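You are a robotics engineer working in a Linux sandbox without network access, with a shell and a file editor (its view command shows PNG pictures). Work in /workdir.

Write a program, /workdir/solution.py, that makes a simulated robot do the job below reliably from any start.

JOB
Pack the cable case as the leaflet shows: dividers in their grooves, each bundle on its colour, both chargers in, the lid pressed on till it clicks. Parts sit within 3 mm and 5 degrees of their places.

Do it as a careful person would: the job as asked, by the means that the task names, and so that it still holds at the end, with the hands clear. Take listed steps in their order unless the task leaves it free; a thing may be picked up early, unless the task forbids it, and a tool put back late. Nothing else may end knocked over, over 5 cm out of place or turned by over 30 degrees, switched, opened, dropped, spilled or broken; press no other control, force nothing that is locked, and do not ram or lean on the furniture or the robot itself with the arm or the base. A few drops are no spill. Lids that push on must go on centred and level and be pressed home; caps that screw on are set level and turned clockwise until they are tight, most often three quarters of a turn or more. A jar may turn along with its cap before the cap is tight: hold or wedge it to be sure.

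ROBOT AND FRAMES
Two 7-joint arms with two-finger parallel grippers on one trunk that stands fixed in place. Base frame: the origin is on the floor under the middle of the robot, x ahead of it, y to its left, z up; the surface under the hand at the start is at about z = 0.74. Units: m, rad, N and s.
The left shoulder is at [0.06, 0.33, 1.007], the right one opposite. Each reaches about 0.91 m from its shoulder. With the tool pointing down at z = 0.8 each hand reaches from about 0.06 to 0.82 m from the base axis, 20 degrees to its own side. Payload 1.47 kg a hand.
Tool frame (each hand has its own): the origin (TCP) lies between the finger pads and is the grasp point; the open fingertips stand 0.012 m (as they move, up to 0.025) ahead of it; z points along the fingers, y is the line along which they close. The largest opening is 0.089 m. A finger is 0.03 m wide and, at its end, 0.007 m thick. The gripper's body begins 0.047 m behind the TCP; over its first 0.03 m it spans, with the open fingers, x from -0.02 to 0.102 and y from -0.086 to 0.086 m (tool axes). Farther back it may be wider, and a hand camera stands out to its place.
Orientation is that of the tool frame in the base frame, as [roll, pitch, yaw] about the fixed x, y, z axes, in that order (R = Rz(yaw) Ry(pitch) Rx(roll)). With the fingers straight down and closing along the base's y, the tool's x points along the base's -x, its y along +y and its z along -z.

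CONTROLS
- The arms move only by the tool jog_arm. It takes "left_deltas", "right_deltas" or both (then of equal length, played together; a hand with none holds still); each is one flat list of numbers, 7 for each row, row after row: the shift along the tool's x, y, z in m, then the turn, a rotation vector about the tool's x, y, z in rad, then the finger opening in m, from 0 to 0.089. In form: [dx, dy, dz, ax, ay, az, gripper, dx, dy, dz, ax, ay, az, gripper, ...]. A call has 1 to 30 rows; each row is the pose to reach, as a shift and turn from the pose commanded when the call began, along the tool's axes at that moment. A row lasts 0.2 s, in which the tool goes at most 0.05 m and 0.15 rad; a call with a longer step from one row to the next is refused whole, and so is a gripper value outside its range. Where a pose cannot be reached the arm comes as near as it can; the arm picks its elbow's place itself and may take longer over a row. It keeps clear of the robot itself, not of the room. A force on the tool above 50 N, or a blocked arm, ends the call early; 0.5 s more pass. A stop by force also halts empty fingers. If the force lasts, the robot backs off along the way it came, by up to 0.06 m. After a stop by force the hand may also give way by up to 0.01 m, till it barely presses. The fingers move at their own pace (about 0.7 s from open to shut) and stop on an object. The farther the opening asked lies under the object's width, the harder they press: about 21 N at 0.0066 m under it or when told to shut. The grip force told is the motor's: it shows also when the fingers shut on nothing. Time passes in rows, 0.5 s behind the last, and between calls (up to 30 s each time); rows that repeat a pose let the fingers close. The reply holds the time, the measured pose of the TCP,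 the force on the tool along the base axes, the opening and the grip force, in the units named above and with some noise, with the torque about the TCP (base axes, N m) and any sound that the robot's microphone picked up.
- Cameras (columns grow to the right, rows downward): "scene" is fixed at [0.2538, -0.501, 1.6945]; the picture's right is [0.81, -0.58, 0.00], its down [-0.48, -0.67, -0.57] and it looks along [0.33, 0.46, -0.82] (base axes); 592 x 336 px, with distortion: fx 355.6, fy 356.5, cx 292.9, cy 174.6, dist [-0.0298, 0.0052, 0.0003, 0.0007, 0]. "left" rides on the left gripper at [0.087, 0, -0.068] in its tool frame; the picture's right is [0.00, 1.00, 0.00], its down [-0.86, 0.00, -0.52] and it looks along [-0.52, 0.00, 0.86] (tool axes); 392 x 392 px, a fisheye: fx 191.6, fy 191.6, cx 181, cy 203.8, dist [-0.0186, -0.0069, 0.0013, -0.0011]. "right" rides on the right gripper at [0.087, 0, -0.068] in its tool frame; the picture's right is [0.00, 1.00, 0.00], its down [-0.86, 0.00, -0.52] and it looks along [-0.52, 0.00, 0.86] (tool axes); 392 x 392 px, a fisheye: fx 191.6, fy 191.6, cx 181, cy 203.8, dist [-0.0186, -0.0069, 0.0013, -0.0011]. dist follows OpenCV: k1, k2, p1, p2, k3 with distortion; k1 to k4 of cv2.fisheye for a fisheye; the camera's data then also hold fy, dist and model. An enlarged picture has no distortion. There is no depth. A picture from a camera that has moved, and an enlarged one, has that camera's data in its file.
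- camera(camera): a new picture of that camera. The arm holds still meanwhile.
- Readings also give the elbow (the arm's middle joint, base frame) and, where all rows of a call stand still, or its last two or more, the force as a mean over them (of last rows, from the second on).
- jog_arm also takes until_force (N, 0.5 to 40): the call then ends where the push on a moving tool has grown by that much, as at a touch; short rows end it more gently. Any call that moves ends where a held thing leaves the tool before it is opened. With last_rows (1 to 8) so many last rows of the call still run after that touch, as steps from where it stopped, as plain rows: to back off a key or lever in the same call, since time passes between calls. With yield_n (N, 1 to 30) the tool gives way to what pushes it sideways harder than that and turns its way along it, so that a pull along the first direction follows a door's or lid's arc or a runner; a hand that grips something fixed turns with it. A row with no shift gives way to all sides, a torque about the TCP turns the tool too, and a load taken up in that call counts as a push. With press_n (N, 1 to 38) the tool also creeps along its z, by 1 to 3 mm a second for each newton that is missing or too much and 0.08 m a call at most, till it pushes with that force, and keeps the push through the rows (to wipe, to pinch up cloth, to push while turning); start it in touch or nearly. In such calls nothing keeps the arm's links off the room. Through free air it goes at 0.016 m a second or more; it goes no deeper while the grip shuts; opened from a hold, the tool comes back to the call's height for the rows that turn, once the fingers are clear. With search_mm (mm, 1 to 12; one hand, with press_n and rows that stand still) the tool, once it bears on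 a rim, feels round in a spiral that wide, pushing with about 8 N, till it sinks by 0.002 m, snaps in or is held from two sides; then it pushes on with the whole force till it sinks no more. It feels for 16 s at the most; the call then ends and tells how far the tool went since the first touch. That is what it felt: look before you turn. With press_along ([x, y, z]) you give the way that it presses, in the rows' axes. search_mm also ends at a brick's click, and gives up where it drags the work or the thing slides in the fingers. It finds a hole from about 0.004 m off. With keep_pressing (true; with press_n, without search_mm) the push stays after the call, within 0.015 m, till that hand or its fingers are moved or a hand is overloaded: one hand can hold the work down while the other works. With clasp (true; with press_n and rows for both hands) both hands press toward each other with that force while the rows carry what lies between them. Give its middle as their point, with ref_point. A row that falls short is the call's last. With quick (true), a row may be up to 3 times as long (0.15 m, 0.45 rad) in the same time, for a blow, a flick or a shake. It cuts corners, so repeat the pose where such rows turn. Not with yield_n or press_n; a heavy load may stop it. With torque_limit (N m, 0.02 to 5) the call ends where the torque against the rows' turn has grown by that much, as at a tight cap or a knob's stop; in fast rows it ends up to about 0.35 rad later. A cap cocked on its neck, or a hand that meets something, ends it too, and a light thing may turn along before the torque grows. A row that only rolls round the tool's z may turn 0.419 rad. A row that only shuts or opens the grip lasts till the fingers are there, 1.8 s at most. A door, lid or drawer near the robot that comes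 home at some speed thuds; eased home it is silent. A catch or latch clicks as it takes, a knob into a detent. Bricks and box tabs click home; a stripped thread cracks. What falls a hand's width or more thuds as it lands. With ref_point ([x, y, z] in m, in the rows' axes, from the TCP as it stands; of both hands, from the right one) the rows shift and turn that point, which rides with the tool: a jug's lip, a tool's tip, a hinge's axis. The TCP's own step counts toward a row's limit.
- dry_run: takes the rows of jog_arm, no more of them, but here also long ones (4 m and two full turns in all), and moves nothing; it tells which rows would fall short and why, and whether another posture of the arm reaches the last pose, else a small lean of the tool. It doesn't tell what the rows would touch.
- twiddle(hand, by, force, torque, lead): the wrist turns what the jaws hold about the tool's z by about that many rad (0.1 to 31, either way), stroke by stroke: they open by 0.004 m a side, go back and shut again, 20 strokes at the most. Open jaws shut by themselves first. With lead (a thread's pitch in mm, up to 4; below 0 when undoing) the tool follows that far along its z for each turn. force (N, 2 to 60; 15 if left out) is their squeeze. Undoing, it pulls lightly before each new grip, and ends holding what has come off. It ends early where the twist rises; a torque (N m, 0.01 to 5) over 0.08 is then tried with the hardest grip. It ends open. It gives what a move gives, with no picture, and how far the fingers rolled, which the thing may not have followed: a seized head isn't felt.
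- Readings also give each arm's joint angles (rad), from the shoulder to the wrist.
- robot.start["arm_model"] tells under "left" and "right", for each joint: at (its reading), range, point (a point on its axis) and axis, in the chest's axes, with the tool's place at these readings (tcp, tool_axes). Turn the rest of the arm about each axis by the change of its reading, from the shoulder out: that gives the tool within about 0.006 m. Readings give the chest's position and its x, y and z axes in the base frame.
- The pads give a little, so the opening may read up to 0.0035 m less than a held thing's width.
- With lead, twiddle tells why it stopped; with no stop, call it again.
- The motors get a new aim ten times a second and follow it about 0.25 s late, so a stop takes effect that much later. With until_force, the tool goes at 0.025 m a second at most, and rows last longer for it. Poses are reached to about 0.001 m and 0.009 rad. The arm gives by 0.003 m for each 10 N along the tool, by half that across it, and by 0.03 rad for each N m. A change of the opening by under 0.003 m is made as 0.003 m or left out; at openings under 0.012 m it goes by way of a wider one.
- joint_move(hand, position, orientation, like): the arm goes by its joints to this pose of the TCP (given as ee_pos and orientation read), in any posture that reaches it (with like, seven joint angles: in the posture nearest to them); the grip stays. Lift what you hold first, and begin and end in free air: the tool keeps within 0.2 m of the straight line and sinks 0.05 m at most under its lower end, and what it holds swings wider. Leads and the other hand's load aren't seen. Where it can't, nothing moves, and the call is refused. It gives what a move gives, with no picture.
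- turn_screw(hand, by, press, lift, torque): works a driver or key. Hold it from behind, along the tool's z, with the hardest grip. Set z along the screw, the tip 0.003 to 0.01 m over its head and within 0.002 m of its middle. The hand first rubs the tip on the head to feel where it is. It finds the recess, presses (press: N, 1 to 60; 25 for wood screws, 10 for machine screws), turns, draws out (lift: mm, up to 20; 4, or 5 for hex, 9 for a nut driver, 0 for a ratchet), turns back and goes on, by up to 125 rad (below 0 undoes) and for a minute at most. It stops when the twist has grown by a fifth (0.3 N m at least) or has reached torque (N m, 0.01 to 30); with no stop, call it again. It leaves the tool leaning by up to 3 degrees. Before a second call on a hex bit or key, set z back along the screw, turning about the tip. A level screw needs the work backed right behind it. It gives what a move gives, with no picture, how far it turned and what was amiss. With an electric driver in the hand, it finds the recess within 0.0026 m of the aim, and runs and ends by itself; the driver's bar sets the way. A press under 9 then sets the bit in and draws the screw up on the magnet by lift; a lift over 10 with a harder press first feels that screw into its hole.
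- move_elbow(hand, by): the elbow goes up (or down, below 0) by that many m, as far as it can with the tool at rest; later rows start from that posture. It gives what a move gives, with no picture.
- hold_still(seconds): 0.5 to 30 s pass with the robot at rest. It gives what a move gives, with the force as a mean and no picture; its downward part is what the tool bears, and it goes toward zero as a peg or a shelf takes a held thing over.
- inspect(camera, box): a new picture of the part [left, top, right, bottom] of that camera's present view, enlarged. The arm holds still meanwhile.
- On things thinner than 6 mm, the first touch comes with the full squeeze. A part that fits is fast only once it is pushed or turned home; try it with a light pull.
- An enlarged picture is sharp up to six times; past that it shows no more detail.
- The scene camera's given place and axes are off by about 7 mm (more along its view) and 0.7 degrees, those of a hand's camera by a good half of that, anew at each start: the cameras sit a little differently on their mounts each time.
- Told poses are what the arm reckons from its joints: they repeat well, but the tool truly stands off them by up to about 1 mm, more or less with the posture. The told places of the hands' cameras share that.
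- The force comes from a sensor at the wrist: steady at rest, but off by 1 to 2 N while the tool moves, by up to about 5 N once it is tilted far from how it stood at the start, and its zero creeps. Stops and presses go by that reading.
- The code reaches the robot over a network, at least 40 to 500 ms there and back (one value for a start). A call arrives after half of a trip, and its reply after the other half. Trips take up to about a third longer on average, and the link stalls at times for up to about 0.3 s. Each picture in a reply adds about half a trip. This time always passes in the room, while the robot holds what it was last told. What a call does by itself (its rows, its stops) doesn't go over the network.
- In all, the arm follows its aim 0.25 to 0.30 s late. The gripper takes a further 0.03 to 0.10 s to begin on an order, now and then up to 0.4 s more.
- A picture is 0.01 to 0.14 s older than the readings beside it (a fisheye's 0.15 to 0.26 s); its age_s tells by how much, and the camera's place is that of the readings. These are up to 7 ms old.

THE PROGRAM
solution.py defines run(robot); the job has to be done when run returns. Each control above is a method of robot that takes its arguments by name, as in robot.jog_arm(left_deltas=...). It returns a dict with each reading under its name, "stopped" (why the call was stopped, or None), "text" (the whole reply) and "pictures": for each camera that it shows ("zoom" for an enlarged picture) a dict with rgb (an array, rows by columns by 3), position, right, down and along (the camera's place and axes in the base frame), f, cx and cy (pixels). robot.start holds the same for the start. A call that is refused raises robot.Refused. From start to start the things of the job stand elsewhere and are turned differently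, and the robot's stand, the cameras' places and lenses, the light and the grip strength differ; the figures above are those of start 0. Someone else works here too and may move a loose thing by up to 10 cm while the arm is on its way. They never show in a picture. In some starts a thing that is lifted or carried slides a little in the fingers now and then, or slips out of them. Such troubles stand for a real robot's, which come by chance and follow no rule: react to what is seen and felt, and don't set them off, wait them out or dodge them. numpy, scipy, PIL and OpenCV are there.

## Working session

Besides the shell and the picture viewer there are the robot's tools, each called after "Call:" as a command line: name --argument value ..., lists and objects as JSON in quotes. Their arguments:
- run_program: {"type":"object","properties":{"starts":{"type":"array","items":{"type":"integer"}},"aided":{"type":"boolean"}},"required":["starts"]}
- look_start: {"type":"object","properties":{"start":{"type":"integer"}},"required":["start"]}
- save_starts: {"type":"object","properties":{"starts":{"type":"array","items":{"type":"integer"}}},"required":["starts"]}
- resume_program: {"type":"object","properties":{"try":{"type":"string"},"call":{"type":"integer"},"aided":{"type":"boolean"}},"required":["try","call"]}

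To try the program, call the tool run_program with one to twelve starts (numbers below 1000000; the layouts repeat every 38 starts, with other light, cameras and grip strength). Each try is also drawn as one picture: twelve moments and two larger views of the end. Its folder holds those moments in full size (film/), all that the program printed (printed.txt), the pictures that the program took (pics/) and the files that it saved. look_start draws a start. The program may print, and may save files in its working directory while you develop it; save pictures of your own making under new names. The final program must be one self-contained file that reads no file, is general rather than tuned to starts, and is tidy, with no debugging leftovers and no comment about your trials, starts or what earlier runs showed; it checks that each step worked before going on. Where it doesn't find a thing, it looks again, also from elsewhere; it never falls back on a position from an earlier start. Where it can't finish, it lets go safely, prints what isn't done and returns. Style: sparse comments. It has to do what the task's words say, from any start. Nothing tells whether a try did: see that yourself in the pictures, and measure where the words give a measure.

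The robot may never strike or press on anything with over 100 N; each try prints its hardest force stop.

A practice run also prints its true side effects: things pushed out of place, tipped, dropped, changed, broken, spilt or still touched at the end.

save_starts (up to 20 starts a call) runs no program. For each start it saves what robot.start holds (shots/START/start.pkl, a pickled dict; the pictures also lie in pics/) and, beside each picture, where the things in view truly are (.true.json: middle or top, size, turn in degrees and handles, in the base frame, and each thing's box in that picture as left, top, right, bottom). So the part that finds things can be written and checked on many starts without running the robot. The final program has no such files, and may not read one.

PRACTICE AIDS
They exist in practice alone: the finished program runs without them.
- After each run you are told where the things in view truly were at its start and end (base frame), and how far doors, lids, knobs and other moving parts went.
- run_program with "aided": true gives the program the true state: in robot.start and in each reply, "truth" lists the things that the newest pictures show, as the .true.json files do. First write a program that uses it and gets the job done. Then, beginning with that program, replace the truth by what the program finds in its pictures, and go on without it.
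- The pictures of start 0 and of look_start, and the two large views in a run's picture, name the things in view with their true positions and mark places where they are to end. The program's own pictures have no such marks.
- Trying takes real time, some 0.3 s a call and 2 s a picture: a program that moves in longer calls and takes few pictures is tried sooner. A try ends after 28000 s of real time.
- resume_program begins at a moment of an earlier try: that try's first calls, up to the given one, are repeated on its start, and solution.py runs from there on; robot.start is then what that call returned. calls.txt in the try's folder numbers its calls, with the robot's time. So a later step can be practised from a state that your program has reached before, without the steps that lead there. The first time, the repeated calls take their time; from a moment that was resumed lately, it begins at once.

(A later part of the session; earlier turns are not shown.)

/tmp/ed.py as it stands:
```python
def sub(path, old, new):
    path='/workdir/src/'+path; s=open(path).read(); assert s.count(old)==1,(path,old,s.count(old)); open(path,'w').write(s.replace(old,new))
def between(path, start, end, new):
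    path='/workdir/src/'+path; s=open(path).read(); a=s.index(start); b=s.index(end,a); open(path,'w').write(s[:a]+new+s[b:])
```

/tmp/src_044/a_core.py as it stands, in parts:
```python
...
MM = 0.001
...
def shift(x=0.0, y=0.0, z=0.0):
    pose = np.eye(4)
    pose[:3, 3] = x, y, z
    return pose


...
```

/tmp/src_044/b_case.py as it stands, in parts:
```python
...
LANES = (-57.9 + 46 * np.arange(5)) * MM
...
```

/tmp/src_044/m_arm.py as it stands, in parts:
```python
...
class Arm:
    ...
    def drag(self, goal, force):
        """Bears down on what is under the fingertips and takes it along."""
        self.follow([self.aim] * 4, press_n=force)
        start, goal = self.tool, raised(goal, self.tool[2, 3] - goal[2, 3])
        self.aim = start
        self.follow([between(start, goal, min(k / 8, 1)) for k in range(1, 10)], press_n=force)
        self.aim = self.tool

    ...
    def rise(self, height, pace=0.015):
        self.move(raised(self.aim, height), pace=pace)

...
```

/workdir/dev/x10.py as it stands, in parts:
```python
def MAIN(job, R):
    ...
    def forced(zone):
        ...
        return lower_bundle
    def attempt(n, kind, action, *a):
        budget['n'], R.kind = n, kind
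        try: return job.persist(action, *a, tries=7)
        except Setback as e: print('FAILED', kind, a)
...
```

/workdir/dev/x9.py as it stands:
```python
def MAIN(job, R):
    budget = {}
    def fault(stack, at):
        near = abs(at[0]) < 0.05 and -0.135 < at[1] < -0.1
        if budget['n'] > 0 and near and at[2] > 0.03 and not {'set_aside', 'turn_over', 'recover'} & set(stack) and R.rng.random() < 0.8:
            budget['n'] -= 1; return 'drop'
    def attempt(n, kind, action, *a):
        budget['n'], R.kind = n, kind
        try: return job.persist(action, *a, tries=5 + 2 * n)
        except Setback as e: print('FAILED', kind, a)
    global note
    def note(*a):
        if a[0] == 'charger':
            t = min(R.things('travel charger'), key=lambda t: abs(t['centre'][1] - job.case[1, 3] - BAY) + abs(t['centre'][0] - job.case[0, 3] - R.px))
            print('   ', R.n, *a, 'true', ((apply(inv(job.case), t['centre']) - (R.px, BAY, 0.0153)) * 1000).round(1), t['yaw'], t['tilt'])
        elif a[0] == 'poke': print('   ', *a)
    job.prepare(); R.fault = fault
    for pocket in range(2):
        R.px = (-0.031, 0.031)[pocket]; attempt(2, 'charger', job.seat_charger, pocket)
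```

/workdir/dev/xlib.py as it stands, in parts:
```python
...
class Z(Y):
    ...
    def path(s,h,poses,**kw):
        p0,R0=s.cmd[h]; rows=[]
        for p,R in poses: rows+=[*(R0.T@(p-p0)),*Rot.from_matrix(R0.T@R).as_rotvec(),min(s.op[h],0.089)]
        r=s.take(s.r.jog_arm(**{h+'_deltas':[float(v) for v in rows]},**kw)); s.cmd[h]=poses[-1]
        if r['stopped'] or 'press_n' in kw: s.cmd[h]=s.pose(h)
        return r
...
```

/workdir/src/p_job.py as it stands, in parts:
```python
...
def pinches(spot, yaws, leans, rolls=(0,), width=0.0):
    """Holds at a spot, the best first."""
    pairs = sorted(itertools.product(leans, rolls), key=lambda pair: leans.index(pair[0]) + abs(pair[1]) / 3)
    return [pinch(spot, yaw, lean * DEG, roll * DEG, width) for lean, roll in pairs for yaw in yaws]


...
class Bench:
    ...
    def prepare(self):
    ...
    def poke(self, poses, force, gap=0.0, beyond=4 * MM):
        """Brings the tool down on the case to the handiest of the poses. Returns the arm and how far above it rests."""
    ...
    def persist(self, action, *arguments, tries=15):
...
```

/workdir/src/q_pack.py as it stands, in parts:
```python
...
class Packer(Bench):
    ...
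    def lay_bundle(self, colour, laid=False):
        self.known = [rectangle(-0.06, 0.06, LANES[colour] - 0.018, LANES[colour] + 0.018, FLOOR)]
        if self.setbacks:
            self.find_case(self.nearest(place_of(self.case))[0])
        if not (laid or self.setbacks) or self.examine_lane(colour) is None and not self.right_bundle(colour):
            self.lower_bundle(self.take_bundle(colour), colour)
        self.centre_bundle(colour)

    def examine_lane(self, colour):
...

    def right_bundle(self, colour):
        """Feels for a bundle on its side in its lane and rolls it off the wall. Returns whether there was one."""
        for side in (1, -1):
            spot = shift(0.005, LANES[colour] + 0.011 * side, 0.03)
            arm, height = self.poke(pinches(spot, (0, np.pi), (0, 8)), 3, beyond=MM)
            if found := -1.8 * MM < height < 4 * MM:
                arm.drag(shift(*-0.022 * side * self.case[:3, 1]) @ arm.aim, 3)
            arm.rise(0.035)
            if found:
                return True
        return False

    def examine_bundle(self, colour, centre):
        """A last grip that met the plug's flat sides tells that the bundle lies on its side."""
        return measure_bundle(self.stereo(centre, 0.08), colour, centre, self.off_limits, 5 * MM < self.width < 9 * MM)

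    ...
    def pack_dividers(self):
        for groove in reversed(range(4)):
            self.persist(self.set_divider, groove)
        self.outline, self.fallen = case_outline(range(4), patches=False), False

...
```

Call:
run_program --starts '[46,47,45]' --aided true

```text
start 46: the program ran to its end; ended at 2898 s after 1934 calls; force stops 0; side effects: none; picture: runs/049_start46/film.png
truly, at the start (base frame, m): case divider middle [0.56, -0.24, 0.766], turned -90.0 degrees; case divider middle [0.596, -0.24, 0.766], turned -90.0 degrees; case divider middle [0.632, -0.24, 0.766], turned -90.0 degrees; case divider middle [0.668, -0.24, 0.766], turned -90.0 degrees; cable bundle middle [0.766, 0.321, 0.761], turned 3.0 degrees; cable bundle middle [0.729, 0.396, 0.761], turned -28.0 degrees; cable bundle middle [0.595, 0.429, 0.757], turned -149.0 degrees; cable bundle middle [0.59, 0.282, 0.761], turned -175.0 degrees; cable bundle middle [0.766, 0.252, 0.761], turned 0.0 degrees; travel charger middle [0.75, -0.296, 0.759], turned 175.0 degrees; travel charger middle [0.504, -0.179, 0.758], turned -121.0 degrees; case lid middle [0.768, 0.04, 0.762], turned -90.0 degrees; cable case middle [0.595, 0.04, 0.766], turned -90.0 degrees; green work board middle [0.678, 0.04, 0.75], turned -90.0 degrees; orange t-shirt middle [0.587, -0.485, 0.767], its own corners (two of the hem, then the upper outer ends) [[0.578, -0.524, 0.746], [0.596, -0.538, 0.745], [0.678, -0.492, 0.746], [0.508, -0.581, 0.745]], the middle of its top edge [0.538, -0.481, 0.745], 25% lying open; laundry basket middle [0.6, -0.492, 0.76], turned -90.0 degrees
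truly, at the end (base frame, m): case divider middle [0.6, 0.101, 0.767], turned -180.0 degrees; case divider middle [0.6, 0.055, 0.767], turned -180.0 degrees; case divider middle [0.601, 0.009, 0.767], turned -180.0 degrees; case divider middle [0.601, -0.037, 0.767], turned -180.0 degrees; cable bundle middle [0.601, 0.261, 0.76], turned 2.0 degrees; cable bundle middle [0.597, 0.079, 0.767], turned 7.0 degrees; cable bundle middle [0.585, 0.029, 0.778], turned 15.0 degrees; cable bundle middle [0.59, 0.287, 0.761], turned -177.0 degrees; cable bundle middle [0.592, 0.233, 0.761], turned 3.0 degrees; travel charger middle [0.75, -0.296, 0.759], turned 175.0 degrees; travel charger middle [0.503, -0.179, 0.758], turned -120.0 degrees; case lid middle [0.768, 0.04, 0.762], turned -90.0 degrees; cable case middle [0.6, -0.002, 0.766], turned -90.0 degrees; green work board middle [0.678, 0.04, 0.75], turned -90.0 degrees; orange t-shirt middle [0.587, -0.485, 0.767], its own corners (two of the hem, then the upper outer ends) [[0.578, -0.524, 0.746], [0.596, -0.538, 0.745], [0.678, -0.492, 0.746], [0.508, -0.581, 0.745]], the middle of its top edge [0.538, -0.481, 0.745], 25% lying open; laundry basket middle [0.6, -0.492, 0.76], turned -90.0 degrees
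dle: the bundle is not in its lane
  # at 380
FAILED bundle (4,)
  ## drop 408 bundle at [-12.  61.  59.] -> [-15.  84.  30.] 8.0 101
lay_bundle: the left arm the held thing left the tool
  # at 409
lay_bundle: the bundle is not in its lane
  # at 443
lay_bundle: the bundle is not in its lane
  # at 477
lay_bundle: the bundle is not in its lane
  # at 520
  ## drop 606 bundle at [-8. 53. 59.] -> [-17.  30.  31.] 8.0 156
lay_bundle: the left arm the held thing left the tool
  # at 607
lay_bundle: the bundle is not in its lane
  # at 636
lay_bundle: the bundle does not stay on its place
  # at 745
lay_bundle: the bundle does not stay on its place
  # at 856
lay_bundle: the bundle does not stay on its place
  # at 965
lay_bundle: the fingers met something
  # at 1089
lay_bundle: the bundle is not in its lane
  # at 1116
lay_bundle: the bundle is not in its lane
  # at 1143
lay_bundle: the bundle is not in its lane
  # at 1170
lay_bundle: the bundle is not in its lane
  # at 1204
lay_bundle: the bundle is not in its lane
  # at 1240
lay_bundle: the bundle is not in its lane
  # at 1266
FAILED bundle (1,)
  ## drop 1294 bundle at [  1. 167.  59.] -> [ -6. 171.  31.] -1.0 20
lay_bundle: the left arm the held thing left the tool
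  # at 1295
lay_bundle: the bundle is not in its lane
  # at 1321
lay_bundle: the bundle is not in its lane
  # at 1347
lay_bundle: the bundle is not in its lane
  # at 1373
lay_bundle: the bundle is not in its lane
  # at 1402
lay_bundle: the bundle is not in its lane
  # at 1433
lay_bundle: the bundle is not in its lane
  # at 1464
FAILED bundle (0,)
lay_bundle: the bundle is not in its lane
  # at 1488
lay_bundle: the bundle is not in its lane
  # at 1519
lay_bundle: the bundle is not in its lane
  # at 1550
lay_bundle: the bundle is not in its lane
  # at 1581
lay_bundle: the bundle is not in its lane
  # at 1612
lay_bundle: the bundle is not in its lane
  # at 1643
lay_bundle: the bundle is not in its lane
  # at 1681
lay_bundle: the bundle is not in its lane
  # at 1712
lay_bundle: the bundle is not in its lane
  # at 1743
lay_bundle: the bundle is not in its lane
  # at 1774
lay_bundle: the bundle is not in its lane
  # at 1805
lay_bundle: the bundle is not in its lane
  # at 1838
lay_bundle: the bundle is not in its lane
  # at 1869
lay_bundle: the bundle is not in its lane
  # at 1900
lay_bundle: the bundle is not in its lane
  # at 1931
GAVE UP given up after 15 tries
probes 1111
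6: bun(-3,1,2,7,t102)!! bun(-15,-3,13,15,t157)!!

start 47: the program ran to its end; ended at 2108 s after 1582 calls; force stops 0; side effects: none; picture: runs/049_start47/film.png
truly, at the start (base frame, m): case divider middle [0.51, -0.29, 0.766], turned -90.0 degrees; case divider middle [0.546, -0.29, 0.766], turned -90.0 degrees; case divider middle [0.582, -0.29, 0.766], turned -90.0 degrees; case divider middle [0.618, -0.29, 0.766], turned -90.0 degrees; cable bundle middle [0.716, 0.271, 0.761], turned 3.0 degrees; cable bundle middle [0.705, 0.34, 0.761], turned -2.0 degrees; cable bundle middle [0.521, 0.351, 0.761], turned 132.0 degrees; cable bundle middle [0.513, 0.252, 0.761], turned -2.0 degrees; cable bundle middle [0.645, 0.19, 0.761], turned -6.0 degrees; travel charger middle [0.685, -0.206, 0.759], turned -77.0 degrees; travel charger middle [0.691, -0.283, 0.759], turned -132.0 degrees; case lid middle [0.718, -0.01, 0.762], turned -90.0 degrees; cable case middle [0.544, -0.01, 0.766], turned -90.0 degrees; green work board middle [0.628, -0.01, 0.75], turned -90.0 degrees; orange t-shirt middle [0.537, -0.535, 0.767], its own corners (two of the hem, then the upper outer ends) [[0.528, -0.574, 0.746], [0.546, -0.588, 0.745], [0.628, -0.542, 0.746], [0.458, -0.631, 0.745]], the middle of its top edge [0.488, -0.531, 0.745], 25% lying open
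truly, at the end (base frame, m): case divider middle [0.549, 0.01, 0.767], turned -180.0 degrees; case divider middle [0.549, -0.036, 0.767], turned -180.0 degrees; case divider middle [0.549, -0.082, 0.767], turned -180.0 degrees; case divider middle [0.549, -0.128, 0.767], turned -180.0 degrees; cable bundle middle [0.547, 0.034, 0.765], turned -3.0 degrees; cable bundle middle [0.517, 0.224, 0.76], turned -4.0 degrees; cable bundle middle [0.548, 0.188, 0.761], turned -15.0 degrees; cable bundle middle [0.56, 0.156, 0.763], turned -10.0 degrees; cable bundle middle [0.645, 0.19, 0.761], turned -10.0 degrees; travel charger middle [0.685, -0.209, 0.759], turned -77.0 degrees; travel charger middle [0.691, -0.286, 0.759], turned -132.0 degrees; case lid middle [0.718, -0.013, 0.762], turned -90.0 degrees; cable case middle [0.549, -0.093, 0.766], turned -90.0 degrees; green work board middle [0.628, -0.013, 0.75], turned -90.0 degrees; orange t-shirt middle [0.537, -0.535, 0.767], its own corners (two of the hem, then the upper outer ends) [[0.528, -0.574, 0.746], [0.546, -0.588, 0.745], [0.628, -0.542, 0.746], [0.458, -0.631, 0.745]], the middle of its top edge [0.488, -0.531, 0.745], 25% lying open; laundry basket middle [0.55, -0.542, 0.76], turned -90.0 degrees
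ndle is not in its lane
  # at 317
lay_bundle: the bundle is not in its lane
  # at 355
lay_bundle: the bundle is not in its lane
  # at 386
lay_bundle: the bundle is not in its lane
  # at 417
lay_bundle: the bundle is not in its lane
  # at 448
lay_bundle: the bundle is not in its lane
  # at 479
FAILED bundle (3,)
  ## drop 506 bundle at [ 13. 171.  59.] -> [  3. 184.  13.] -18.0 0
lay_bundle: the left arm the held thing left the tool
  # at 507
lay_bundle: the fingers met something
  # at 572
lay_bundle: the bundle is not in its lane
  # at 603
lay_bundle: the fingers met something
  # at 653
lay_bundle: the bundle is not in its lane
  # at 684
lay_bundle: the bundle is not in its lane
  # at 715
lay_bundle: the bundle is not in its lane
  # at 746
FAILED bundle (2,)
  ## drop 772 bundle at [ 12. 160.  59.] -> [ 10. 184.  15.] -10.0 100
lay_bundle: the left arm the held thing left the tool
  # at 773
lay_bundle: the bundle is not in its lane
  # at 801
lay_bundle: the bundle is not in its lane
  # at 827
lay_bundle: the bundle is not in its lane
  # at 853
lay_bundle: the bundle is not in its lane
  # at 879
lay_bundle: the bundle is not in its lane
  # at 912
lay_bundle: the bundle is not in its lane
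  # at 938
FAILED bundle (1,)
lay_bundle: the fingers met something
  # at 958
lay_bundle: the bundle is not in its lane
  # at 987
lay_bundle: the bundle is not in its lane
  # at 1014
lay_bundle: the bundle is not in its lane
  # at 1043
lay_bundle: the bundle is not in its lane
  # at 1070
lay_bundle: the bundle is not in its lane
  # at 1104
lay_bundle: the bundle is not in its lane
  # at 1131
FAILED bundle (0,)
lay_bundle: the bundle is not in its lane
  # at 1157
lay_bundle: the bundle is not in its lane
  # at 1186
lay_bundle: the bundle is not in its lane
  # at 1220
lay_bundle: the bundle is not in its lane
  # at 1249
lay_bundle: the bundle is not in its lane
  # at 1283
lay_bundle: the bundle is not in its lane
  # at 1312
lay_bundle: the bundle is not in its lane
  # at 1341
lay_bundle: the bundle is not in its lane
  # at 1368
lay_bundle: the bundle is not in its lane
  # at 1395
lay_bundle: the bundle is not in its lane
  # at 1422
lay_bundle: the bundle is not in its lane
  # at 1449
lay_bundle: the bundle is not in its lane
  # at 1476
lay_bundle: the bundle is not in its lane
  # at 1503
lay_bundle: the fingers met something
  # at 1552
lay_bundle: the bundle is not in its lane
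  # at 1579
GAVE UP given up after 15 tries
probes 1111
5:

start 45: the program ran to its end; ended at 2992 s after 1887 calls; force stops 0; side effects: none; picture: runs/049_start45/film.png
truly, at the start (base frame, m): case divider middle [0.51, -0.24, 0.766], turned -90.0 degrees; case divider middle [0.546, -0.24, 0.766], turned -90.0 degrees; case divider middle [0.582, -0.24, 0.766], turned -90.0 degrees; case divider middle [0.618, -0.24, 0.766], turned -90.0 degrees; cable bundle middle [0.716, 0.321, 0.761], turned 3.0 degrees; cable bundle middle [0.533, 0.373, 0.761], turned -19.0 degrees; cable bundle middle [0.569, 0.233, 0.761], turned 9.0 degrees; cable bundle middle [0.574, 0.306, 0.761], turned 178.0 degrees; cable bundle middle [0.716, 0.252, 0.761], turned 0.0 degrees; travel charger middle [0.681, -0.194, 0.759], turned -49.0 degrees; travel charger middle [0.724, -0.269, 0.759], turned -75.0 degrees; case lid middle [0.708, 0.02, 0.762], turned 92.0 degrees; cable case middle [0.545, 0.04, 0.766], turned -90.0 degrees; green work board middle [0.628, 0.04, 0.75], turned -90.0 degrees; orange t-shirt middle [0.537, -0.485, 0.767], its own corners (two of the hem, then the upper outer ends) [[0.528, -0.524, 0.746], [0.546, -0.538, 0.745], [0.628, -0.492, 0.746], [0.458, -0.581, 0.745]], the middle of its top edge [0.488, -0.481, 0.745], 25% lying open
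truly, at the end (base frame, m): case divider middle [0.547, 0.072, 0.767], turned -179.0 degrees; case divider middle [0.548, 0.027, 0.767], turned -179.0 degrees; case divider middle [0.548, -0.066, 0.767], turned -179.0 degrees; case divider middle [0.548, -0.019, 0.767], turned -179.0 degrees; cable bundle middle [0.539, 0.095, 0.766], turned 3.0 degrees; cable bundle middle [0.54, 0.2, 0.763], turned -7.0 degrees; cable bundle middle [0.568, 0.23, 0.761], turned 11.0 degrees; cable bundle middle [0.532, -0.035, 0.779], turned -2.0 degrees; cable bundle middle [0.554, -0.151, 0.765], turned 5.0 degrees; travel charger middle [0.682, -0.205, 0.759], turned -48.0 degrees; travel charger middle [0.725, -0.28, 0.759], turned -75.0 degrees; case lid middle [0.708, 0.009, 0.762], turned 93.0 degrees; cable case middle [0.548, -0.031, 0.766], turned -89.0 degrees; orange t-shirt middle [0.537, -0.485, 0.767], its own corners (two of the hem, then the upper outer ends) [[0.528, -0.524, 0.746], [0.546, -0.538, 0.745], [0.628, -0.492, 0.746], [0.458, -0.581, 0.745]], the middle of its top edge [0.488, -0.481, 0.745], 25% lying open; green work board middle [0.627, 0.028, 0.75], turned -90.0 degrees; laundry basket middle [0.55, -0.492, 0.76], turned -90.0 degrees
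ay_bundle: the bundle is not in its lane
  # at 542
lay_bundle: the bundle is not in its lane
  # at 569
lay_bundle: the bundle is not in its lane
  # at 595
lay_bundle: the bundle is not in its lane
  # at 628
lay_bundle: the bundle is not in its lane
  # at 654
FAILED bundle (3,)
lay_bundle: the fingers met something
  # at 674
lay_bundle: the bundle is not in its lane
  # at 701
lay_bundle: the bundle is not in its lane
  # at 728
lay_bundle: the bundle is not in its lane
  # at 755
lay_bundle: the bundle is not in its lane
  # at 782
lay_bundle: the bundle is not in its lane
  # at 809
lay_bundle: the bundle is not in its lane
  # at 836
FAILED bundle (2,)
  ## drop 889 bundle at [-7.  7. 59.] -> [-16. -16.  28.] -6.0 97
lay_bundle: the left arm the held thing left the tool
  # at 890
lay_bundle: the bundle is not in its lane
  # at 919
lay_bundle: it was not found
  # at 987
lay_bundle: the bundle is not in its lane
  # at 1014
lay_bundle: the right arm fell short
  # at 1035
lay_bundle: the right arm fell short
  # at 1056
lay_bundle: the bundle is not in its lane
  # at 1090
FAILED bundle (1,)
  ## drop 1121 bundle at [  9. -71.  59.] -> [  -2. -107.   20.] 0.0 163
lay_bundle: the left arm the held thing left the tool
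  # at 1122
lay_bundle: the bundle is not in its lane
  # at 1151
lay_bundle: the grip read 0.0000 m
  # at 1200
lay_bundle: the bundle is not in its lane
  # at 1227
lay_bundle: the bundle is not in its lane
  # at 1256
lay_bundle: the bundle is not in its lane
  # at 1283
lay_bundle: the bundle is not in its lane
  # at 1310
FAILED bundle (0,)
lay_bundle: the bundle is not in its lane
  # at 1341
lay_bundle: the bundle is not in its lane
  # at 1375
lay_bundle: the bundle is not in its lane
  # at 1402
lay_bundle: the fingers met something
  # at 1484
lay_bundle: the bundle is not in its lane
  # at 1518
lay_bundle: the bundle is not in its lane
  # at 1552
lay_bundle: the bundle is not in its lane
  # at 1579
lay_bundle: the bundle is not in its lane
  # at 1613
lay_bundle: the bundle is not in its lane
  # at 1640
lay_bundle: the fingers met something
  # at 1722
lay_bundle: the bundle is not in its lane
  # at 1749
lay_bundle: the bundle is not in its lane
  # at 1783
lay_bundle: the bundle is not in its lane
  # at 1817
lay_bundle: the bundle is not in its lane
  # at 1844
lay_bundle: it lies out of reach
  # at 1884
GAVE UP given up after 15 tries
probes 1111
7: bun(-7,0,1,2,t111)!! bun(-16,8,14,-3,t159)!! bun(4,-62,0,4,t171)!!
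```

```bash
cd /workdir; head -c 2500 runs/049_start47/printed.txt; echo ------; grep -n "right_bundle" runs/049_start47/trace.txt | grep -v "'travel'\|'rise'\|swing" | head -24 | cut -c1-200; echo -----;  head -c 1200 runs/049_start46/printed.txt; echo; echo -----; head -c 1500 runs/049_start45/printed.txt
```

```text
  ## drop 187 bundle at [ 10. 143.  59.] -> [  4. 118.  20.] -2.0 69
lay_bundle: the left arm the held thing left the tool
  # at 188
  ## drop 283 bundle at [-13. 173.  59.] -> [ -0. 128.  17.] 1.0 0
lay_bundle: the left arm the held thing left the tool
  # at 284
lay_bundle: the bundle is not in its lane
  # at 317
lay_bundle: the bundle is not in its lane
  # at 355
lay_bundle: the bundle is not in its lane
  # at 386
lay_bundle: the bundle is not in its lane
  # at 417
lay_bundle: the bundle is not in its lane
  # at 448
lay_bundle: the bundle is not in its lane
  # at 479
FAILED bundle (3,)
  ## drop 506 bundle at [ 13. 171.  59.] -> [  3. 184.  13.] -18.0 0
lay_bundle: the left arm the held thing left the tool
  # at 507
lay_bundle: the fingers met something
  # at 572
lay_bundle: the bundle is not in its lane
  # at 603
lay_bundle: the fingers met something
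  # at 653
lay_bundle: the bundle is not in its lane
  # at 684
lay_bundle: the bundle is not in its lane
  # at 715
lay_bundle: the bundle is not in its lane
  # at 746
FAILED bundle (2,)
  ## drop 772 bundle at [ 12. 160.  59.] -> [ 10. 184.  15.] -10.0 100
lay_bundle: the left arm the held thing left the tool
  # at 773
lay_bundle: the bundle is not in its lane
  # at 801
lay_bundle: the bundle is not in its lane
  # at 827
lay_bundle: the bundle is not in its lane
  # at 853
lay_bundle: the bundle is not in its lane
  # at 879
lay_bundle: the bundle is not in its lane
  # at 912
lay_bundle: the bundle is not in its lane
  # at 938
FAILED bundle (1,)
lay_bundle: the fingers met something
  # at 958
lay_bundle: the bundle is not in its lane
  # at 987
lay_bundle: the bundle is not in its lane
  # at 1014
lay_bundle: the bundle is not in its lane
  # at 1043
lay_bundle: the bundle is not in its lane
  # at 1070
lay_bundle: the bundle is not in its lane
  # at 1104
lay_bundle: the bundle is not in its lane
  # at 1131
FAILED bundle (0,)
lay_bundle: the bundle is not in its lane
  # at 1157
lay_bundle: the bundle is not in its lane
  # at 1186
lay_bundle: the bundle is not in its lane
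  # at 1220
lay_bundle: the bundle is not in its lane
  # at 1249
lay_bundle: the bundle is not in its lane
  # at 1283
lay_bundle: the bundle is not in its lane
  # at 1312
lay_bundle: the bundle is not in its lane
  # at 1341
lay_bundle: the bundle is not in its lane
  # at 1368
lay_bundle: the bundle is not in its lane
  # at 1395
lay_bundle: the bundle is not in its lane
  # at 1422
lay_bundle: the bundle is not ------
223:207 t327.6 ['right_bundle', 'poke', 'feel'] left [  2.2 136.7  64.1] F[0.1, 0.2, -0.1] el0.27,0.0 op0.0 g21.5  
224:208 t328.4 ['right_bundle', 'poke', 'feel'] left [  2.1 136.8  62.3] F[-0.4, 0.3, -0.3] el0.27,0.0 op0.0 g21.4  
225:209 t330.2 ['right_bundle', 'poke', 'feel'] left [  2.2 137.   54.4] F[-0.2, 0.3, -0.5] el0.27,0.0 op0.0 g22.0  
230:214 t339.6 ['right_bundle', 'poke', 'feel'] left [  2.  115.1  64.4] F[-0.2, 0.2, -0.9] el0.27,0.0 op0.0 g21.5  
231:215 t340.4 ['right_bundle', 'poke', 'feel'] left [  2.1 115.   61.5] F[-0.3, 0.4, -0.5] el0.26,0.0 op0.0 g21.6  
232:216 t342.3 ['right_bundle', 'poke', 'feel'] left [  2.  115.2  57.6] F[-0.4, 0.3, -0.6] el0.26,0.0 op0.0 g21.5 stopped in row 6 (left hand): TOUCH 
233:217 t343.7 ['lay_bundle', 'right_bundle', 'drag'] left [  2.8 114.3  57.1] F[-0.5, -0.1, 3.3] el0.26,0.0 op0.0 g21.8  
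234:218 t346.2 ['lay_bundle', 'right_bundle', 'drag'] left [  1.4 137.6  52.7] F[0.0, 0.4, -0.6] el0.27,0.0 op0.0 g21.6  
306:305 t463.8 ['right_bundle', 'poke', 'feel'] left [ 1.6 91.1 63.8] F[-0.2, 0.3, -0.5] el0.26,0.0 op0.0 g21.6  
307:306 t464.6 ['right_bundle', 'poke', 'feel'] left [ 1.6 91.1 61.8] F[-0.2, 0.5, -0.5] el0.26,0.0 op0.0 g21.6  
308:307 t466.4 ['right_bundle', 'poke', 'feel'] left [ 1.5 90.9 55.2] F[-0.3, 0.4, -0.5] el0.25,0.0 op0.0 g21.6  
309:308 t467.9 ['lay_bundle', 'right_bundle', 'drag'] left [ 2.9 90.6 51.6] F[-1.3, 0.1, 2.6] el0.25,0.0 op0.0 g21.4  
310:309 t470.3 ['lay_bundle', 'right_bundle', 'drag'] left [ 2.8 69.7 41.5] F[-0.3, 1.7, 0.4] el0.24,0.0 op0.0 g21.7  
330:336 t505.2 ['right_bundle', 'poke', 'feel'] left [ 1.7 90.7 64.1] F[-0.6, 0.4, -0.2] el0.26,0.0 op0.0 g21.2  
331:337 t506.1 ['right_bundle', 'poke', 'feel'] left [ 1.6 90.8 62. ] F[-0.3, 0.5, -0.6] el0.25,0.0 op0.0 g21.3  
332:338 t507.9 ['right_bundle', 'poke', 'feel'] left [ 1.7 90.9 54.2] F[-0.2, 0.5, -0.4] el0.25,0.0 op0.0 g21.4  
337:343 t517.3 ['right_bundle', 'poke', 'feel'] left [ 2.1 68.7 64. ] F[-0.2, 0.6, -0.6] el0.25,0.0 op0.0 g21.4  
338:344 t518.1 ['right_bundle', 'poke', 'feel'] left [ 2.  68.5 61.7] F[-0.3, 0.5, -0.5] el0.25,0.0 op0.0 g21.5  
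339:345 t519.9 ['right_bundle', 'poke', 'feel'] left [ 1.9 68.6 55.2] F[-0.3, 0.3, -0.3] el0.24,0.0 op0.0 g21.8  
340:346 t521.4 ['lay_bundle', 'right_bundle', 'drag'] left [ 3.  69.1 51.4] F[-1.5, 0.9, 3.1] el0.24,0.0 op0.0 g21.5  
341:347 t523.8 ['lay_bundle', 'right_bundle', 'drag'] left [ 2.3 90.5 42.3] F[-0.8, -1.0, 0.6] el0.25,0.0 op0.0 g21.2  
361:374 t556.0 ['right_bundle', 'poke', 'feel'] left [ 1.2 91.  64.4] F[-0.3, 0.4, -0.5] el0.26,0.0 op0.0 g21.6  
362:375 t556.8 ['right_bundle', 'poke', 'feel'] left [ 1.2 90.9 62.1] F[-0.1, 0.3, -0.6] el0.25,0.0 op0.0 g21.6  
363:376 t558.6 ['right_bundle', 'poke', 'feel'] left [ 1.4 90.9 55.2] F[-0.3, 0.5, -0.6] el0.25,0.0 op0.0 g21.6  
-----
  ## drop 189 bundle at [  1. 166.  59.] -> [ -1. 186.  12.] -8.0 174
lay_bundle: the left arm the held thing left the tool
  # at 190
lay_bundle: the bundle is not in its lane
  # at 224
lay_bundle: the bundle is not in its lane
  # at 258
lay_bundle: the bundle is not in its lane
  # at 292
lay_bundle: the bundle is not in its lane
  # at 319
lay_bundle: the bundle is not in its lane
  # at 346
lay_bundle: the bundle is not in its lane
  # at 380
FAILED bundle (4,)
  ## drop 408 bundle at [-12.  61.  59.] -> [-15.  84.  30.] 8.0 101
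lay_bundle: the left arm the held thing left the tool
  # at 409
lay_bundle: the bundle is not in its lane
  # at 443
lay_bundle: the bundle is not in its lane
  # at 477
lay_bundle: the bundle is not in its lane
  # at 520
  ## drop 606 bundle at [-8. 53. 59.] -> [-17.  30.  31.] 8.0 156
lay_bundle: the left arm the held thing left the tool
  # at 607
lay_bundle: the bundle is not in its lane
  # at 636
lay_bundle: the bundle does not stay on its place
  # at 745
lay_bundle: the bundle does not stay on its place
  # at 856
lay_bundle: the bundle does not stay on its place
  # at 965
lay_bundle: the fingers met something
  # at 1089
lay_bundle: the bu
-----
  ## drop 189 bundle at [  1. 141.  59.] -> [ -7. 120.  18.] 0.0 111
lay_bundle: the left arm the held thing left the tool
  # at 190
lay_bundle: the bundle is not in its lane
  # at 217
lay_bundle: the bundle is not in its lane
  # at 244
lay_bundle: the bundle is not in its lane
  # at 292
lay_bundle: it was not found
  # at 390
lay_bundle: the bundle is not in its lane
  # at 426
lay_bundle: the bundle is not in its lane
  # at 453
FAILED bundle (4,)
  ## drop 481 bundle at [  6. 175.  59.] -> [ -8. 195.  15.] -8.0 102
lay_bundle: the left arm the held thing left the tool
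  # at 482
lay_bundle: the bundle is not in its lane
  # at 509
lay_bundle: the bundle is not in its lane
  # at 542
lay_bundle: the bundle is not in its lane
  # at 569
lay_bundle: the bundle is not in its lane
  # at 595
lay_bundle: the bundle is not in its lane
  # at 628
lay_bundle: the bundle is not in its lane
  # at 654
FAILED bundle (3,)
lay_bundle: the fingers met something
  # at 674
lay_bundle: the bundle is not in its lane
  # at 701
lay_bundle: the bundle is not in its lane
  # at 728
lay_bundle: the bundle is not in its lane
  # at 755
lay_bundle: the bundle is not in its lane
  # at 782
lay_bundle: the bundle is not in its lane
  # at 809
lay_bundle: the bundle is not in its lane
  # at 836
FAILED bundle (2,)
  ## drop 889 bundle at [-7.  7. 59.] -> [-16. -16.  28.] -6.0 97
lay_bundle: the left arm the held thing left the tool
  # at 890
lay_bundle: the bundle is not in its lane
  # at 919
```

```bash
cd /workdir; cat > /tmp/p3.py <<'EOF'
import sys; sys.path.insert(0,'/tmp')
from ed import *
sub('q_pack.py', '''        if not (laid or self.setbacks) or self.examine_lane(colour) is None and not self.right_bundle(colour):
''', '''        if not ((laid or self.setbacks) and self.lies_in_lane(colour)):
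''')
between('q_pack.py', '    def right_bundle', '    def examine_bundle', '''    def lies_in_lane(self, colour):
        """Whether a bundle is upright in its lane; one that is felt on its side there is first rolled off the wall."""
        if self.examine_lane(colour) is not None:
            return True
        for side in (1, -1) if self.fallen else ():
            spot = shift(0.005, LANES[colour] + 0.011 * side, 0.03)
            arm, height = self.poke(pinches(spot, (0, np.pi), (0, 8)), 3, beyond=3 * MM)
            note('side', side, round(height * 1000, 1))
            if on_side := -1.8 * MM < height < 4.5 * MM:
                arm.drag(shift(*-0.022 * side * self.case[:3, 1]) @ arm.aim, 3)
            arm.rise(0.035)
            if on_side:
                return self.examine_lane(colour) is not None
        return False

''')
EOF
python3 /tmp/p3.py
python3 - <<'EOF'
s=open('/workdir/dev/x10.py').read()
s=s[:s.index("    def attempt")]+'''    global note
    def note(*a):
        if a[0] == 'side': print('   ', R.n, *a)
    job.prepare(); job.pack_dividers(); R.fault = fault; R.kind = 'bundle'
    for colour in (4, 3, 2):
        zone = (0.158, 0.175) if R.rng.random() < 0.6 else tuple(LANES[colour] + R.rng.choice([-1, 1]) * np.array([0.012, 0.02]))
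        job.__dict__.pop('lower_bundle', None); job.lower_bundle = forced(sorted(zone)); budget['zone'] = (9, 9); budget['n'] = 1
        job.persist(job.lay_bundle, colour, tries=5)
'''
open('/workdir/dev/x10.py','w').write(s)
EOF
./build.sh dev/rec.py dev/run.py dev/x10.py; cat /tmp/t67.py | head -30; python3 /tmp/t67.py 2>&1 | tail -40 | cut -c1-180
```

```text
2129 solution.py
import glob,re
for d in sorted(glob.glob('/workdir/runs/0[2-4]*/trace.txt')):
    L=open(d).read().split('\n'); t0=None; k=0
    for i,l in enumerate(L):
        m=re.match(r'(\d+) t([\d.]+) (\[.*?\])',l)
        if not m: continue
        if "'take', 'grip'" in l: t0=float(m[2]); k+=1
        if 'left the tool' in l:
            nm=re.match(r'\s+(.*?) in tool',L[i+1]); pos=re.search(r'(left|right) (\[.*?\])',l)[2]
            print(d.split('/')[-2],m[1],'grip#',k,'dt %.0f'%(float(m[2])-(t0 or 0)),m[3].replace("'",''),nm and nm[1],re.sub(r'\s+',' ',pos))
021_start6 50 grip# 1 dt 13 [recover, travel, move] None [ -28.6 -222.2 117.9]
029_start35 120 grip# 3 dt 6 [hover, travel, swing] case divider [ 59.9 -156.1 115.5]
030_start11 139 grip# 4 dt 5 [carry, glide, play] case divider [ 56.2 -227.1 96.4]
031_start11 84 grip# 2 dt 2 [take, move, play] case divider [ 3.7 -292. 89.4]
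031_start35 60 grip# 1 dt 2 [take, move, play] case divider [ -34.7 -290.3 90.4]
031_start35 114 grip# 3 dt 2 [take, move, play] case divider [ 72.6 -270.1 86.4]
037_start12 92 grip# 2 dt 5 [carry, glide, play] case divider [ -0.6 -203.2 97.4]
037_start12 222 grip# 6 dt 8 [pick_up_divider, turn_over, swing] case divider [-191.3 -90.8 165. ]
037_start12 276 grip# 7 dt 4 [carry, glide, play] case divider [-217. -189.4 107.6]
037_start23 134 grip# 4 dt 2 [take, move, play] case divider [ 73.9 -290.8 90.2]
037_start28 368 grip# 9 dt 38 [swing, glide, play] cable bundle [-131.3 -72.6 161.4]
038_start30 58 grip# 1 dt 2 [take, move, play] case divider [ -33.2 -292.6 89.6]
038_start30 159 grip# 4 dt 2 [take, move, play] case divider [ 38.5 -292.1 89. ]
038_start35 144 grip# 4 dt 0 [turn_over, take, grip] None [ -16.2 -193.5 37. ]
038_start35 753 grip# 12 dt 0 [turn_over, take, grip] None [ -39. -289.9 37.8]
039_start7 264 grip# 5 dt 2 [take, move, play] case divider [-152.1 46.6 59.1]
040_start12 99 grip# 2 dt 8 [carry, glide, play] case divider [-4.7 90.7 97.4]
040_start12 156 grip# 4 dt 8 [pick_up_divider, turn_over, swing] case divider [-191.2 -88.3 163.2]
040_start12 259 grip# 7 dt 15 [pick_up_divider, turn_over, swing] case divider [-163.4 -59.8 160.7]
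040_start12 429 grip# 12 dt 8 [carry, glide, play] case divider [-150. -11.4 137.3]
040_start12 496 grip# 13 dt 22 [pick_up_divider, turn_over, grip] case divider [-137.1 -120.9 170. ]
040_start12 564 grip# 15 dt 9 [pick_up_divider, turn_over, swing] case divider [-190.9 -120.6 174.4]
040_start12 754 grip# 19 dt 2 [take, move, play] case divider [-152.5 48.5 60.1]
040_start12 932 grip# 23 dt 2 [take, move, play] case divider [-263.2 -283.5 52. ]
040_start12 1013 grip# 24 dt 50 [carry, glide, play] case divider [-0.4 10.3 98.4]
040_start12 1071 grip# 26 dt 12 [carry, glide, play] case divider [-152.1 -53.4 163.6]
040_start12 1142 grip# 27 dt 6 [carry, glide, play] case divider [-159.1 26. 105.5]
040_start12 1253 grip# 29 dt 5 [carry, glide, play] case divider [-153.6 52.2 123.5]
040_start12 1321 grip# 30 dt 12 [pick_up_divider, turn_over, swing] case divider [-189.2 -95.2 168.9]
040_start19 122 grip# 3 dt 10 [pick_up_divider, turn_over, swing] case divider [-186.1 -39.3 168.7]
040_start7 119 grip# 3 dt 9 [pick_up_divider, turn_over, swing] case divider [-190.7 -51.6 171. ]
040_start7 242 grip# 7 dt 22 [turn_over, move, play] case divider [-147.6 -97.2 197.9]
040_start7 279 grip# 8 dt 3 [carry, move, play] case divider [ 37.2 -291.1 96.2]
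041_start12 316 grip# 6 dt 25 [pick_up_divider, turn_over, swing] case divider [-153.2 -4. 168.2]
041_start7 93 grip# 2 dt 5 [carry, glide, play] case divider [-5.9 -1.8 96.7]
041_start7 148 grip# 4 dt 4 [carry, move, play] case divider [ -0.7 -56.8 161.9]
043_start44 535 grip# 15 dt 7 [carry, move, play] case lid [158.1 114.9 64. ]
043_start44 560 grip# 16 dt 8 [carry, glide, play] case lid [53.7 69.4 99.1]
043_start45 481 grip# 13 dt 2 [take, move, play] case lid [161.5 -14. 80.7]
044_start47 1569 grip# 15 dt 356 [travel, move, play] None [200.1 -59. 83.5]
```

Call:
run_program --starts '[46,45]' --aided true

```text
start 46: the program ran to its end; ended at 1313 s after 862 calls; force stops 0; side effects: none; picture: runs/050_start46/film.png
truly, at the start (base frame, m): case divider middle [0.56, -0.24, 0.766], turned -90.0 degrees; case divider middle [0.596, -0.24, 0.766], turned -90.0 degrees; case divider middle [0.632, -0.24, 0.766], turned -90.0 degrees; case divider middle [0.668, -0.24, 0.766], turned -90.0 degrees; cable bundle middle [0.766, 0.321, 0.761], turned 3.0 degrees; cable bundle middle [0.729, 0.396, 0.761], turned -28.0 degrees; cable bundle middle [0.595, 0.429, 0.757], turned -149.0 degrees; cable bundle middle [0.59, 0.282, 0.761], turned -175.0 degrees; cable bundle middle [0.766, 0.252, 0.761], turned 0.0 degrees; travel charger middle [0.75, -0.296, 0.759], turned 175.0 degrees; travel charger middle [0.504, -0.179, 0.758], turned -121.0 degrees; case lid middle [0.768, 0.04, 0.762], turned -90.0 degrees; cable case middle [0.595, 0.04, 0.766], turned -90.0 degrees; green work board middle [0.678, 0.04, 0.75], turned -90.0 degrees; orange t-shirt middle [0.587, -0.485, 0.767], its own corners (two of the hem, then the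 upper outer ends) [[0.578, -0.524, 0.746], [0.596, -0.538, 0.745], [0.678, -0.492, 0.746], [0.508, -0.581, 0.745]], the middle of its top edge [0.538, -0.481, 0.745], 25% lying open; laundry basket middle [0.6, -0.492, 0.76], turned -90.0 degrees
truly, at the end (base frame, m): case divider middle [0.598, 0.144, 0.767], turned -180.0 degrees; case divider middle [0.598, 0.098, 0.767], turned -180.0 degrees; case divider middle [0.598, 0.005, 0.767], turned -180.0 degrees; case divider middle [0.598, 0.051, 0.767], turned -180.0 degrees; cable bundle middle [0.598, 0.167, 0.765], turned -1.0 degrees; cable bundle middle [0.59, 0.123, 0.764], turned -2.0 degrees; cable bundle middle [0.59, 0.067, 0.765], turned -1.0 degrees; cable bundle middle [0.59, 0.282, 0.761], turned -175.0 degrees; cable bundle middle [0.766, 0.252, 0.761], turned 0.0 degrees; travel charger middle [0.75, -0.296, 0.759], turned 175.0 degrees; travel charger middle [0.504, -0.179, 0.758], turned -121.0 degrees; case lid middle [0.768, 0.04, 0.762], turned -90.0 degrees; orange t-shirt middle [0.587, -0.485, 0.767], its own corners (two of the hem, then the upper outer ends) [[0.578, -0.524, 0.746], [0.596, -0.538, 0.745], [0.678, -0.492, 0.746], [0.508, -0.581, 0.745]], the middle of its top edge [0.538, -0.481, 0.745], 25% lying open; laundry basket middle [0.6, -0.492, 0.76], turned -90.0 degrees; cable case middle [0.598, 0.04, 0.766], turned -90.0 degrees; blue flannel middle [0.807, -0.44, 0.762], its own corners [[0.822, -0.47, 0.743], [0.798, -0.555, 0.752], [0.867, -0.502, 0.743], [0.786, -0.347, 0.745]], 26% lying open
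  ## drop 189 bundle at [  3. 162.  59.] -> [ -8. 193.  12.] 1.0 174
lay_bundle: the left arm the held thing left the tool
  # at 190
    207 side 1 -3.2
    214 side -1 -3.4
  ## drop 322 bundle at [ 0. 94. 59.] -> [-8. 79. 16.] -9.0 173
lay_bundle: the left arm the held thing left the tool
  # at 323
lay_bundle: the bundle does not stay on its place
  # at 434
  ## drop 536 bundle at [-3. 50. 59.] -> [-10.  34.  17.] 8.0 109
lay_bundle: the left arm the held thing left the tool
  # at 537
    554 side 1 -0.3
lay_bundle: it was not found
  # at 635
lay_bundle: the bundle is not in its lane
  # at 655
    671 side 1 -3.3
    678 side -1 -0.9
lay_bundle: it was not found
  # at 759
    778 side 1 -0.7
lay_bundle: it was not found
  # at 859
GAVE UP given up after 5 tries
probes 11111
7: bun(-8,3,-1,-2,t173)!! bun(-8,-7,0,-1,t109)!!

start 45: the program ran to its end; ended at 770 s after 446 calls; force stops 0; side effects: none; picture: runs/050_start45/film.png
truly, at the start (base frame, m): case divider middle [0.51, -0.24, 0.766], turned -90.0 degrees; case divider middle [0.546, -0.24, 0.766], turned -90.0 degrees; case divider middle [0.582, -0.24, 0.766], turned -90.0 degrees; case divider middle [0.618, -0.24, 0.766], turned -90.0 degrees; cable bundle middle [0.716, 0.321, 0.761], turned 3.0 degrees; cable bundle middle [0.533, 0.373, 0.761], turned -19.0 degrees; cable bundle middle [0.569, 0.233, 0.761], turned 9.0 degrees; cable bundle middle [0.574, 0.306, 0.761], turned 178.0 degrees; cable bundle middle [0.716, 0.252, 0.761], turned 0.0 degrees; travel charger middle [0.681, -0.194, 0.759], turned -49.0 degrees; travel charger middle [0.724, -0.269, 0.759], turned -75.0 degrees; case lid middle [0.708, 0.02, 0.762], turned 92.0 degrees; cable case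 middle [0.545, 0.04, 0.766], turned -90.0 degrees; green work board middle [0.628, 0.04, 0.75], turned -90.0 degrees; orange t-shirt middle [0.537, -0.485, 0.767], its own corners (two of the hem, then the upper outer ends) [[0.528, -0.524, 0.746], [0.546, -0.538, 0.745], [0.628, -0.492, 0.746], [0.458, -0.581, 0.745]], the middle of its top edge [0.488, -0.481, 0.745], 25% lying open
truly, at the end (base frame, m): case divider middle [0.547, 0.143, 0.767], turned 180.0 degrees; case divider middle [0.547, 0.097, 0.767], turned 180.0 degrees; case divider middle [0.547, 0.051, 0.767], turned 180.0 degrees; case divider middle [0.547, 0.005, 0.767], turned 180.0 degrees; cable bundle middle [0.523, 0.231, 0.762], turned -4.0 degrees; cable bundle middle [0.533, 0.373, 0.761], turned -19.0 degrees; cable bundle middle [0.572, 0.256, 0.761], turned -24.0 degrees; cable bundle middle [0.574, 0.306, 0.761], turned 178.0 degrees; cable bundle middle [0.716, 0.252, 0.761], turned 0.0 degrees; travel charger middle [0.681, -0.194, 0.759], turned -49.0 degrees; travel charger middle [0.724, -0.269, 0.759], turned -75.0 degrees; case lid middle [0.708, 0.02, 0.762], turned 92.0 degrees; cable case middle [0.547, 0.04, 0.766], turned -90.0 degrees; green work board middle [0.628, 0.04, 0.75], turned -90.0 degrees; orange t-shirt middle [0.537, -0.485, 0.767], its own corners (two of the hem, then the upper outer ends) [[0.528, -0.524, 0.746], [0.546, -0.538, 0.745], [0.628, -0.492, 0.746], [0.458, -0.581, 0.745]], the middle of its top edge [0.488, -0.481, 0.745], 25% lying open; laundry basket middle [0.55, -0.492, 0.76], turned -90.0 degrees
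  ## drop 189 bundle at [-13. 167.  59.] -> [-17. 172.  14.] -1.0 78
lay_bundle: the left arm the held thing left the tool
  # at 190
    207 side 1 -3.5
    214 side -1 -3.0
lay_bundle: the grip read 0.0064 m
  # at 251
    268 side 1 -3.4
    275 side -1 -3.3
lay_bundle: the grip read 0.0000 m
  # at 318
    335 side 1 -3.8
    342 side -1 -3.9
lay_bundle: the grip read 0.0064 m
  # at 379
    396 side 1 -3.4
    403 side -1 -3.3
lay_bundle: the fingers met something
  # at 443
GAVE UP given up after 5 tries
probes 1111
4:
```

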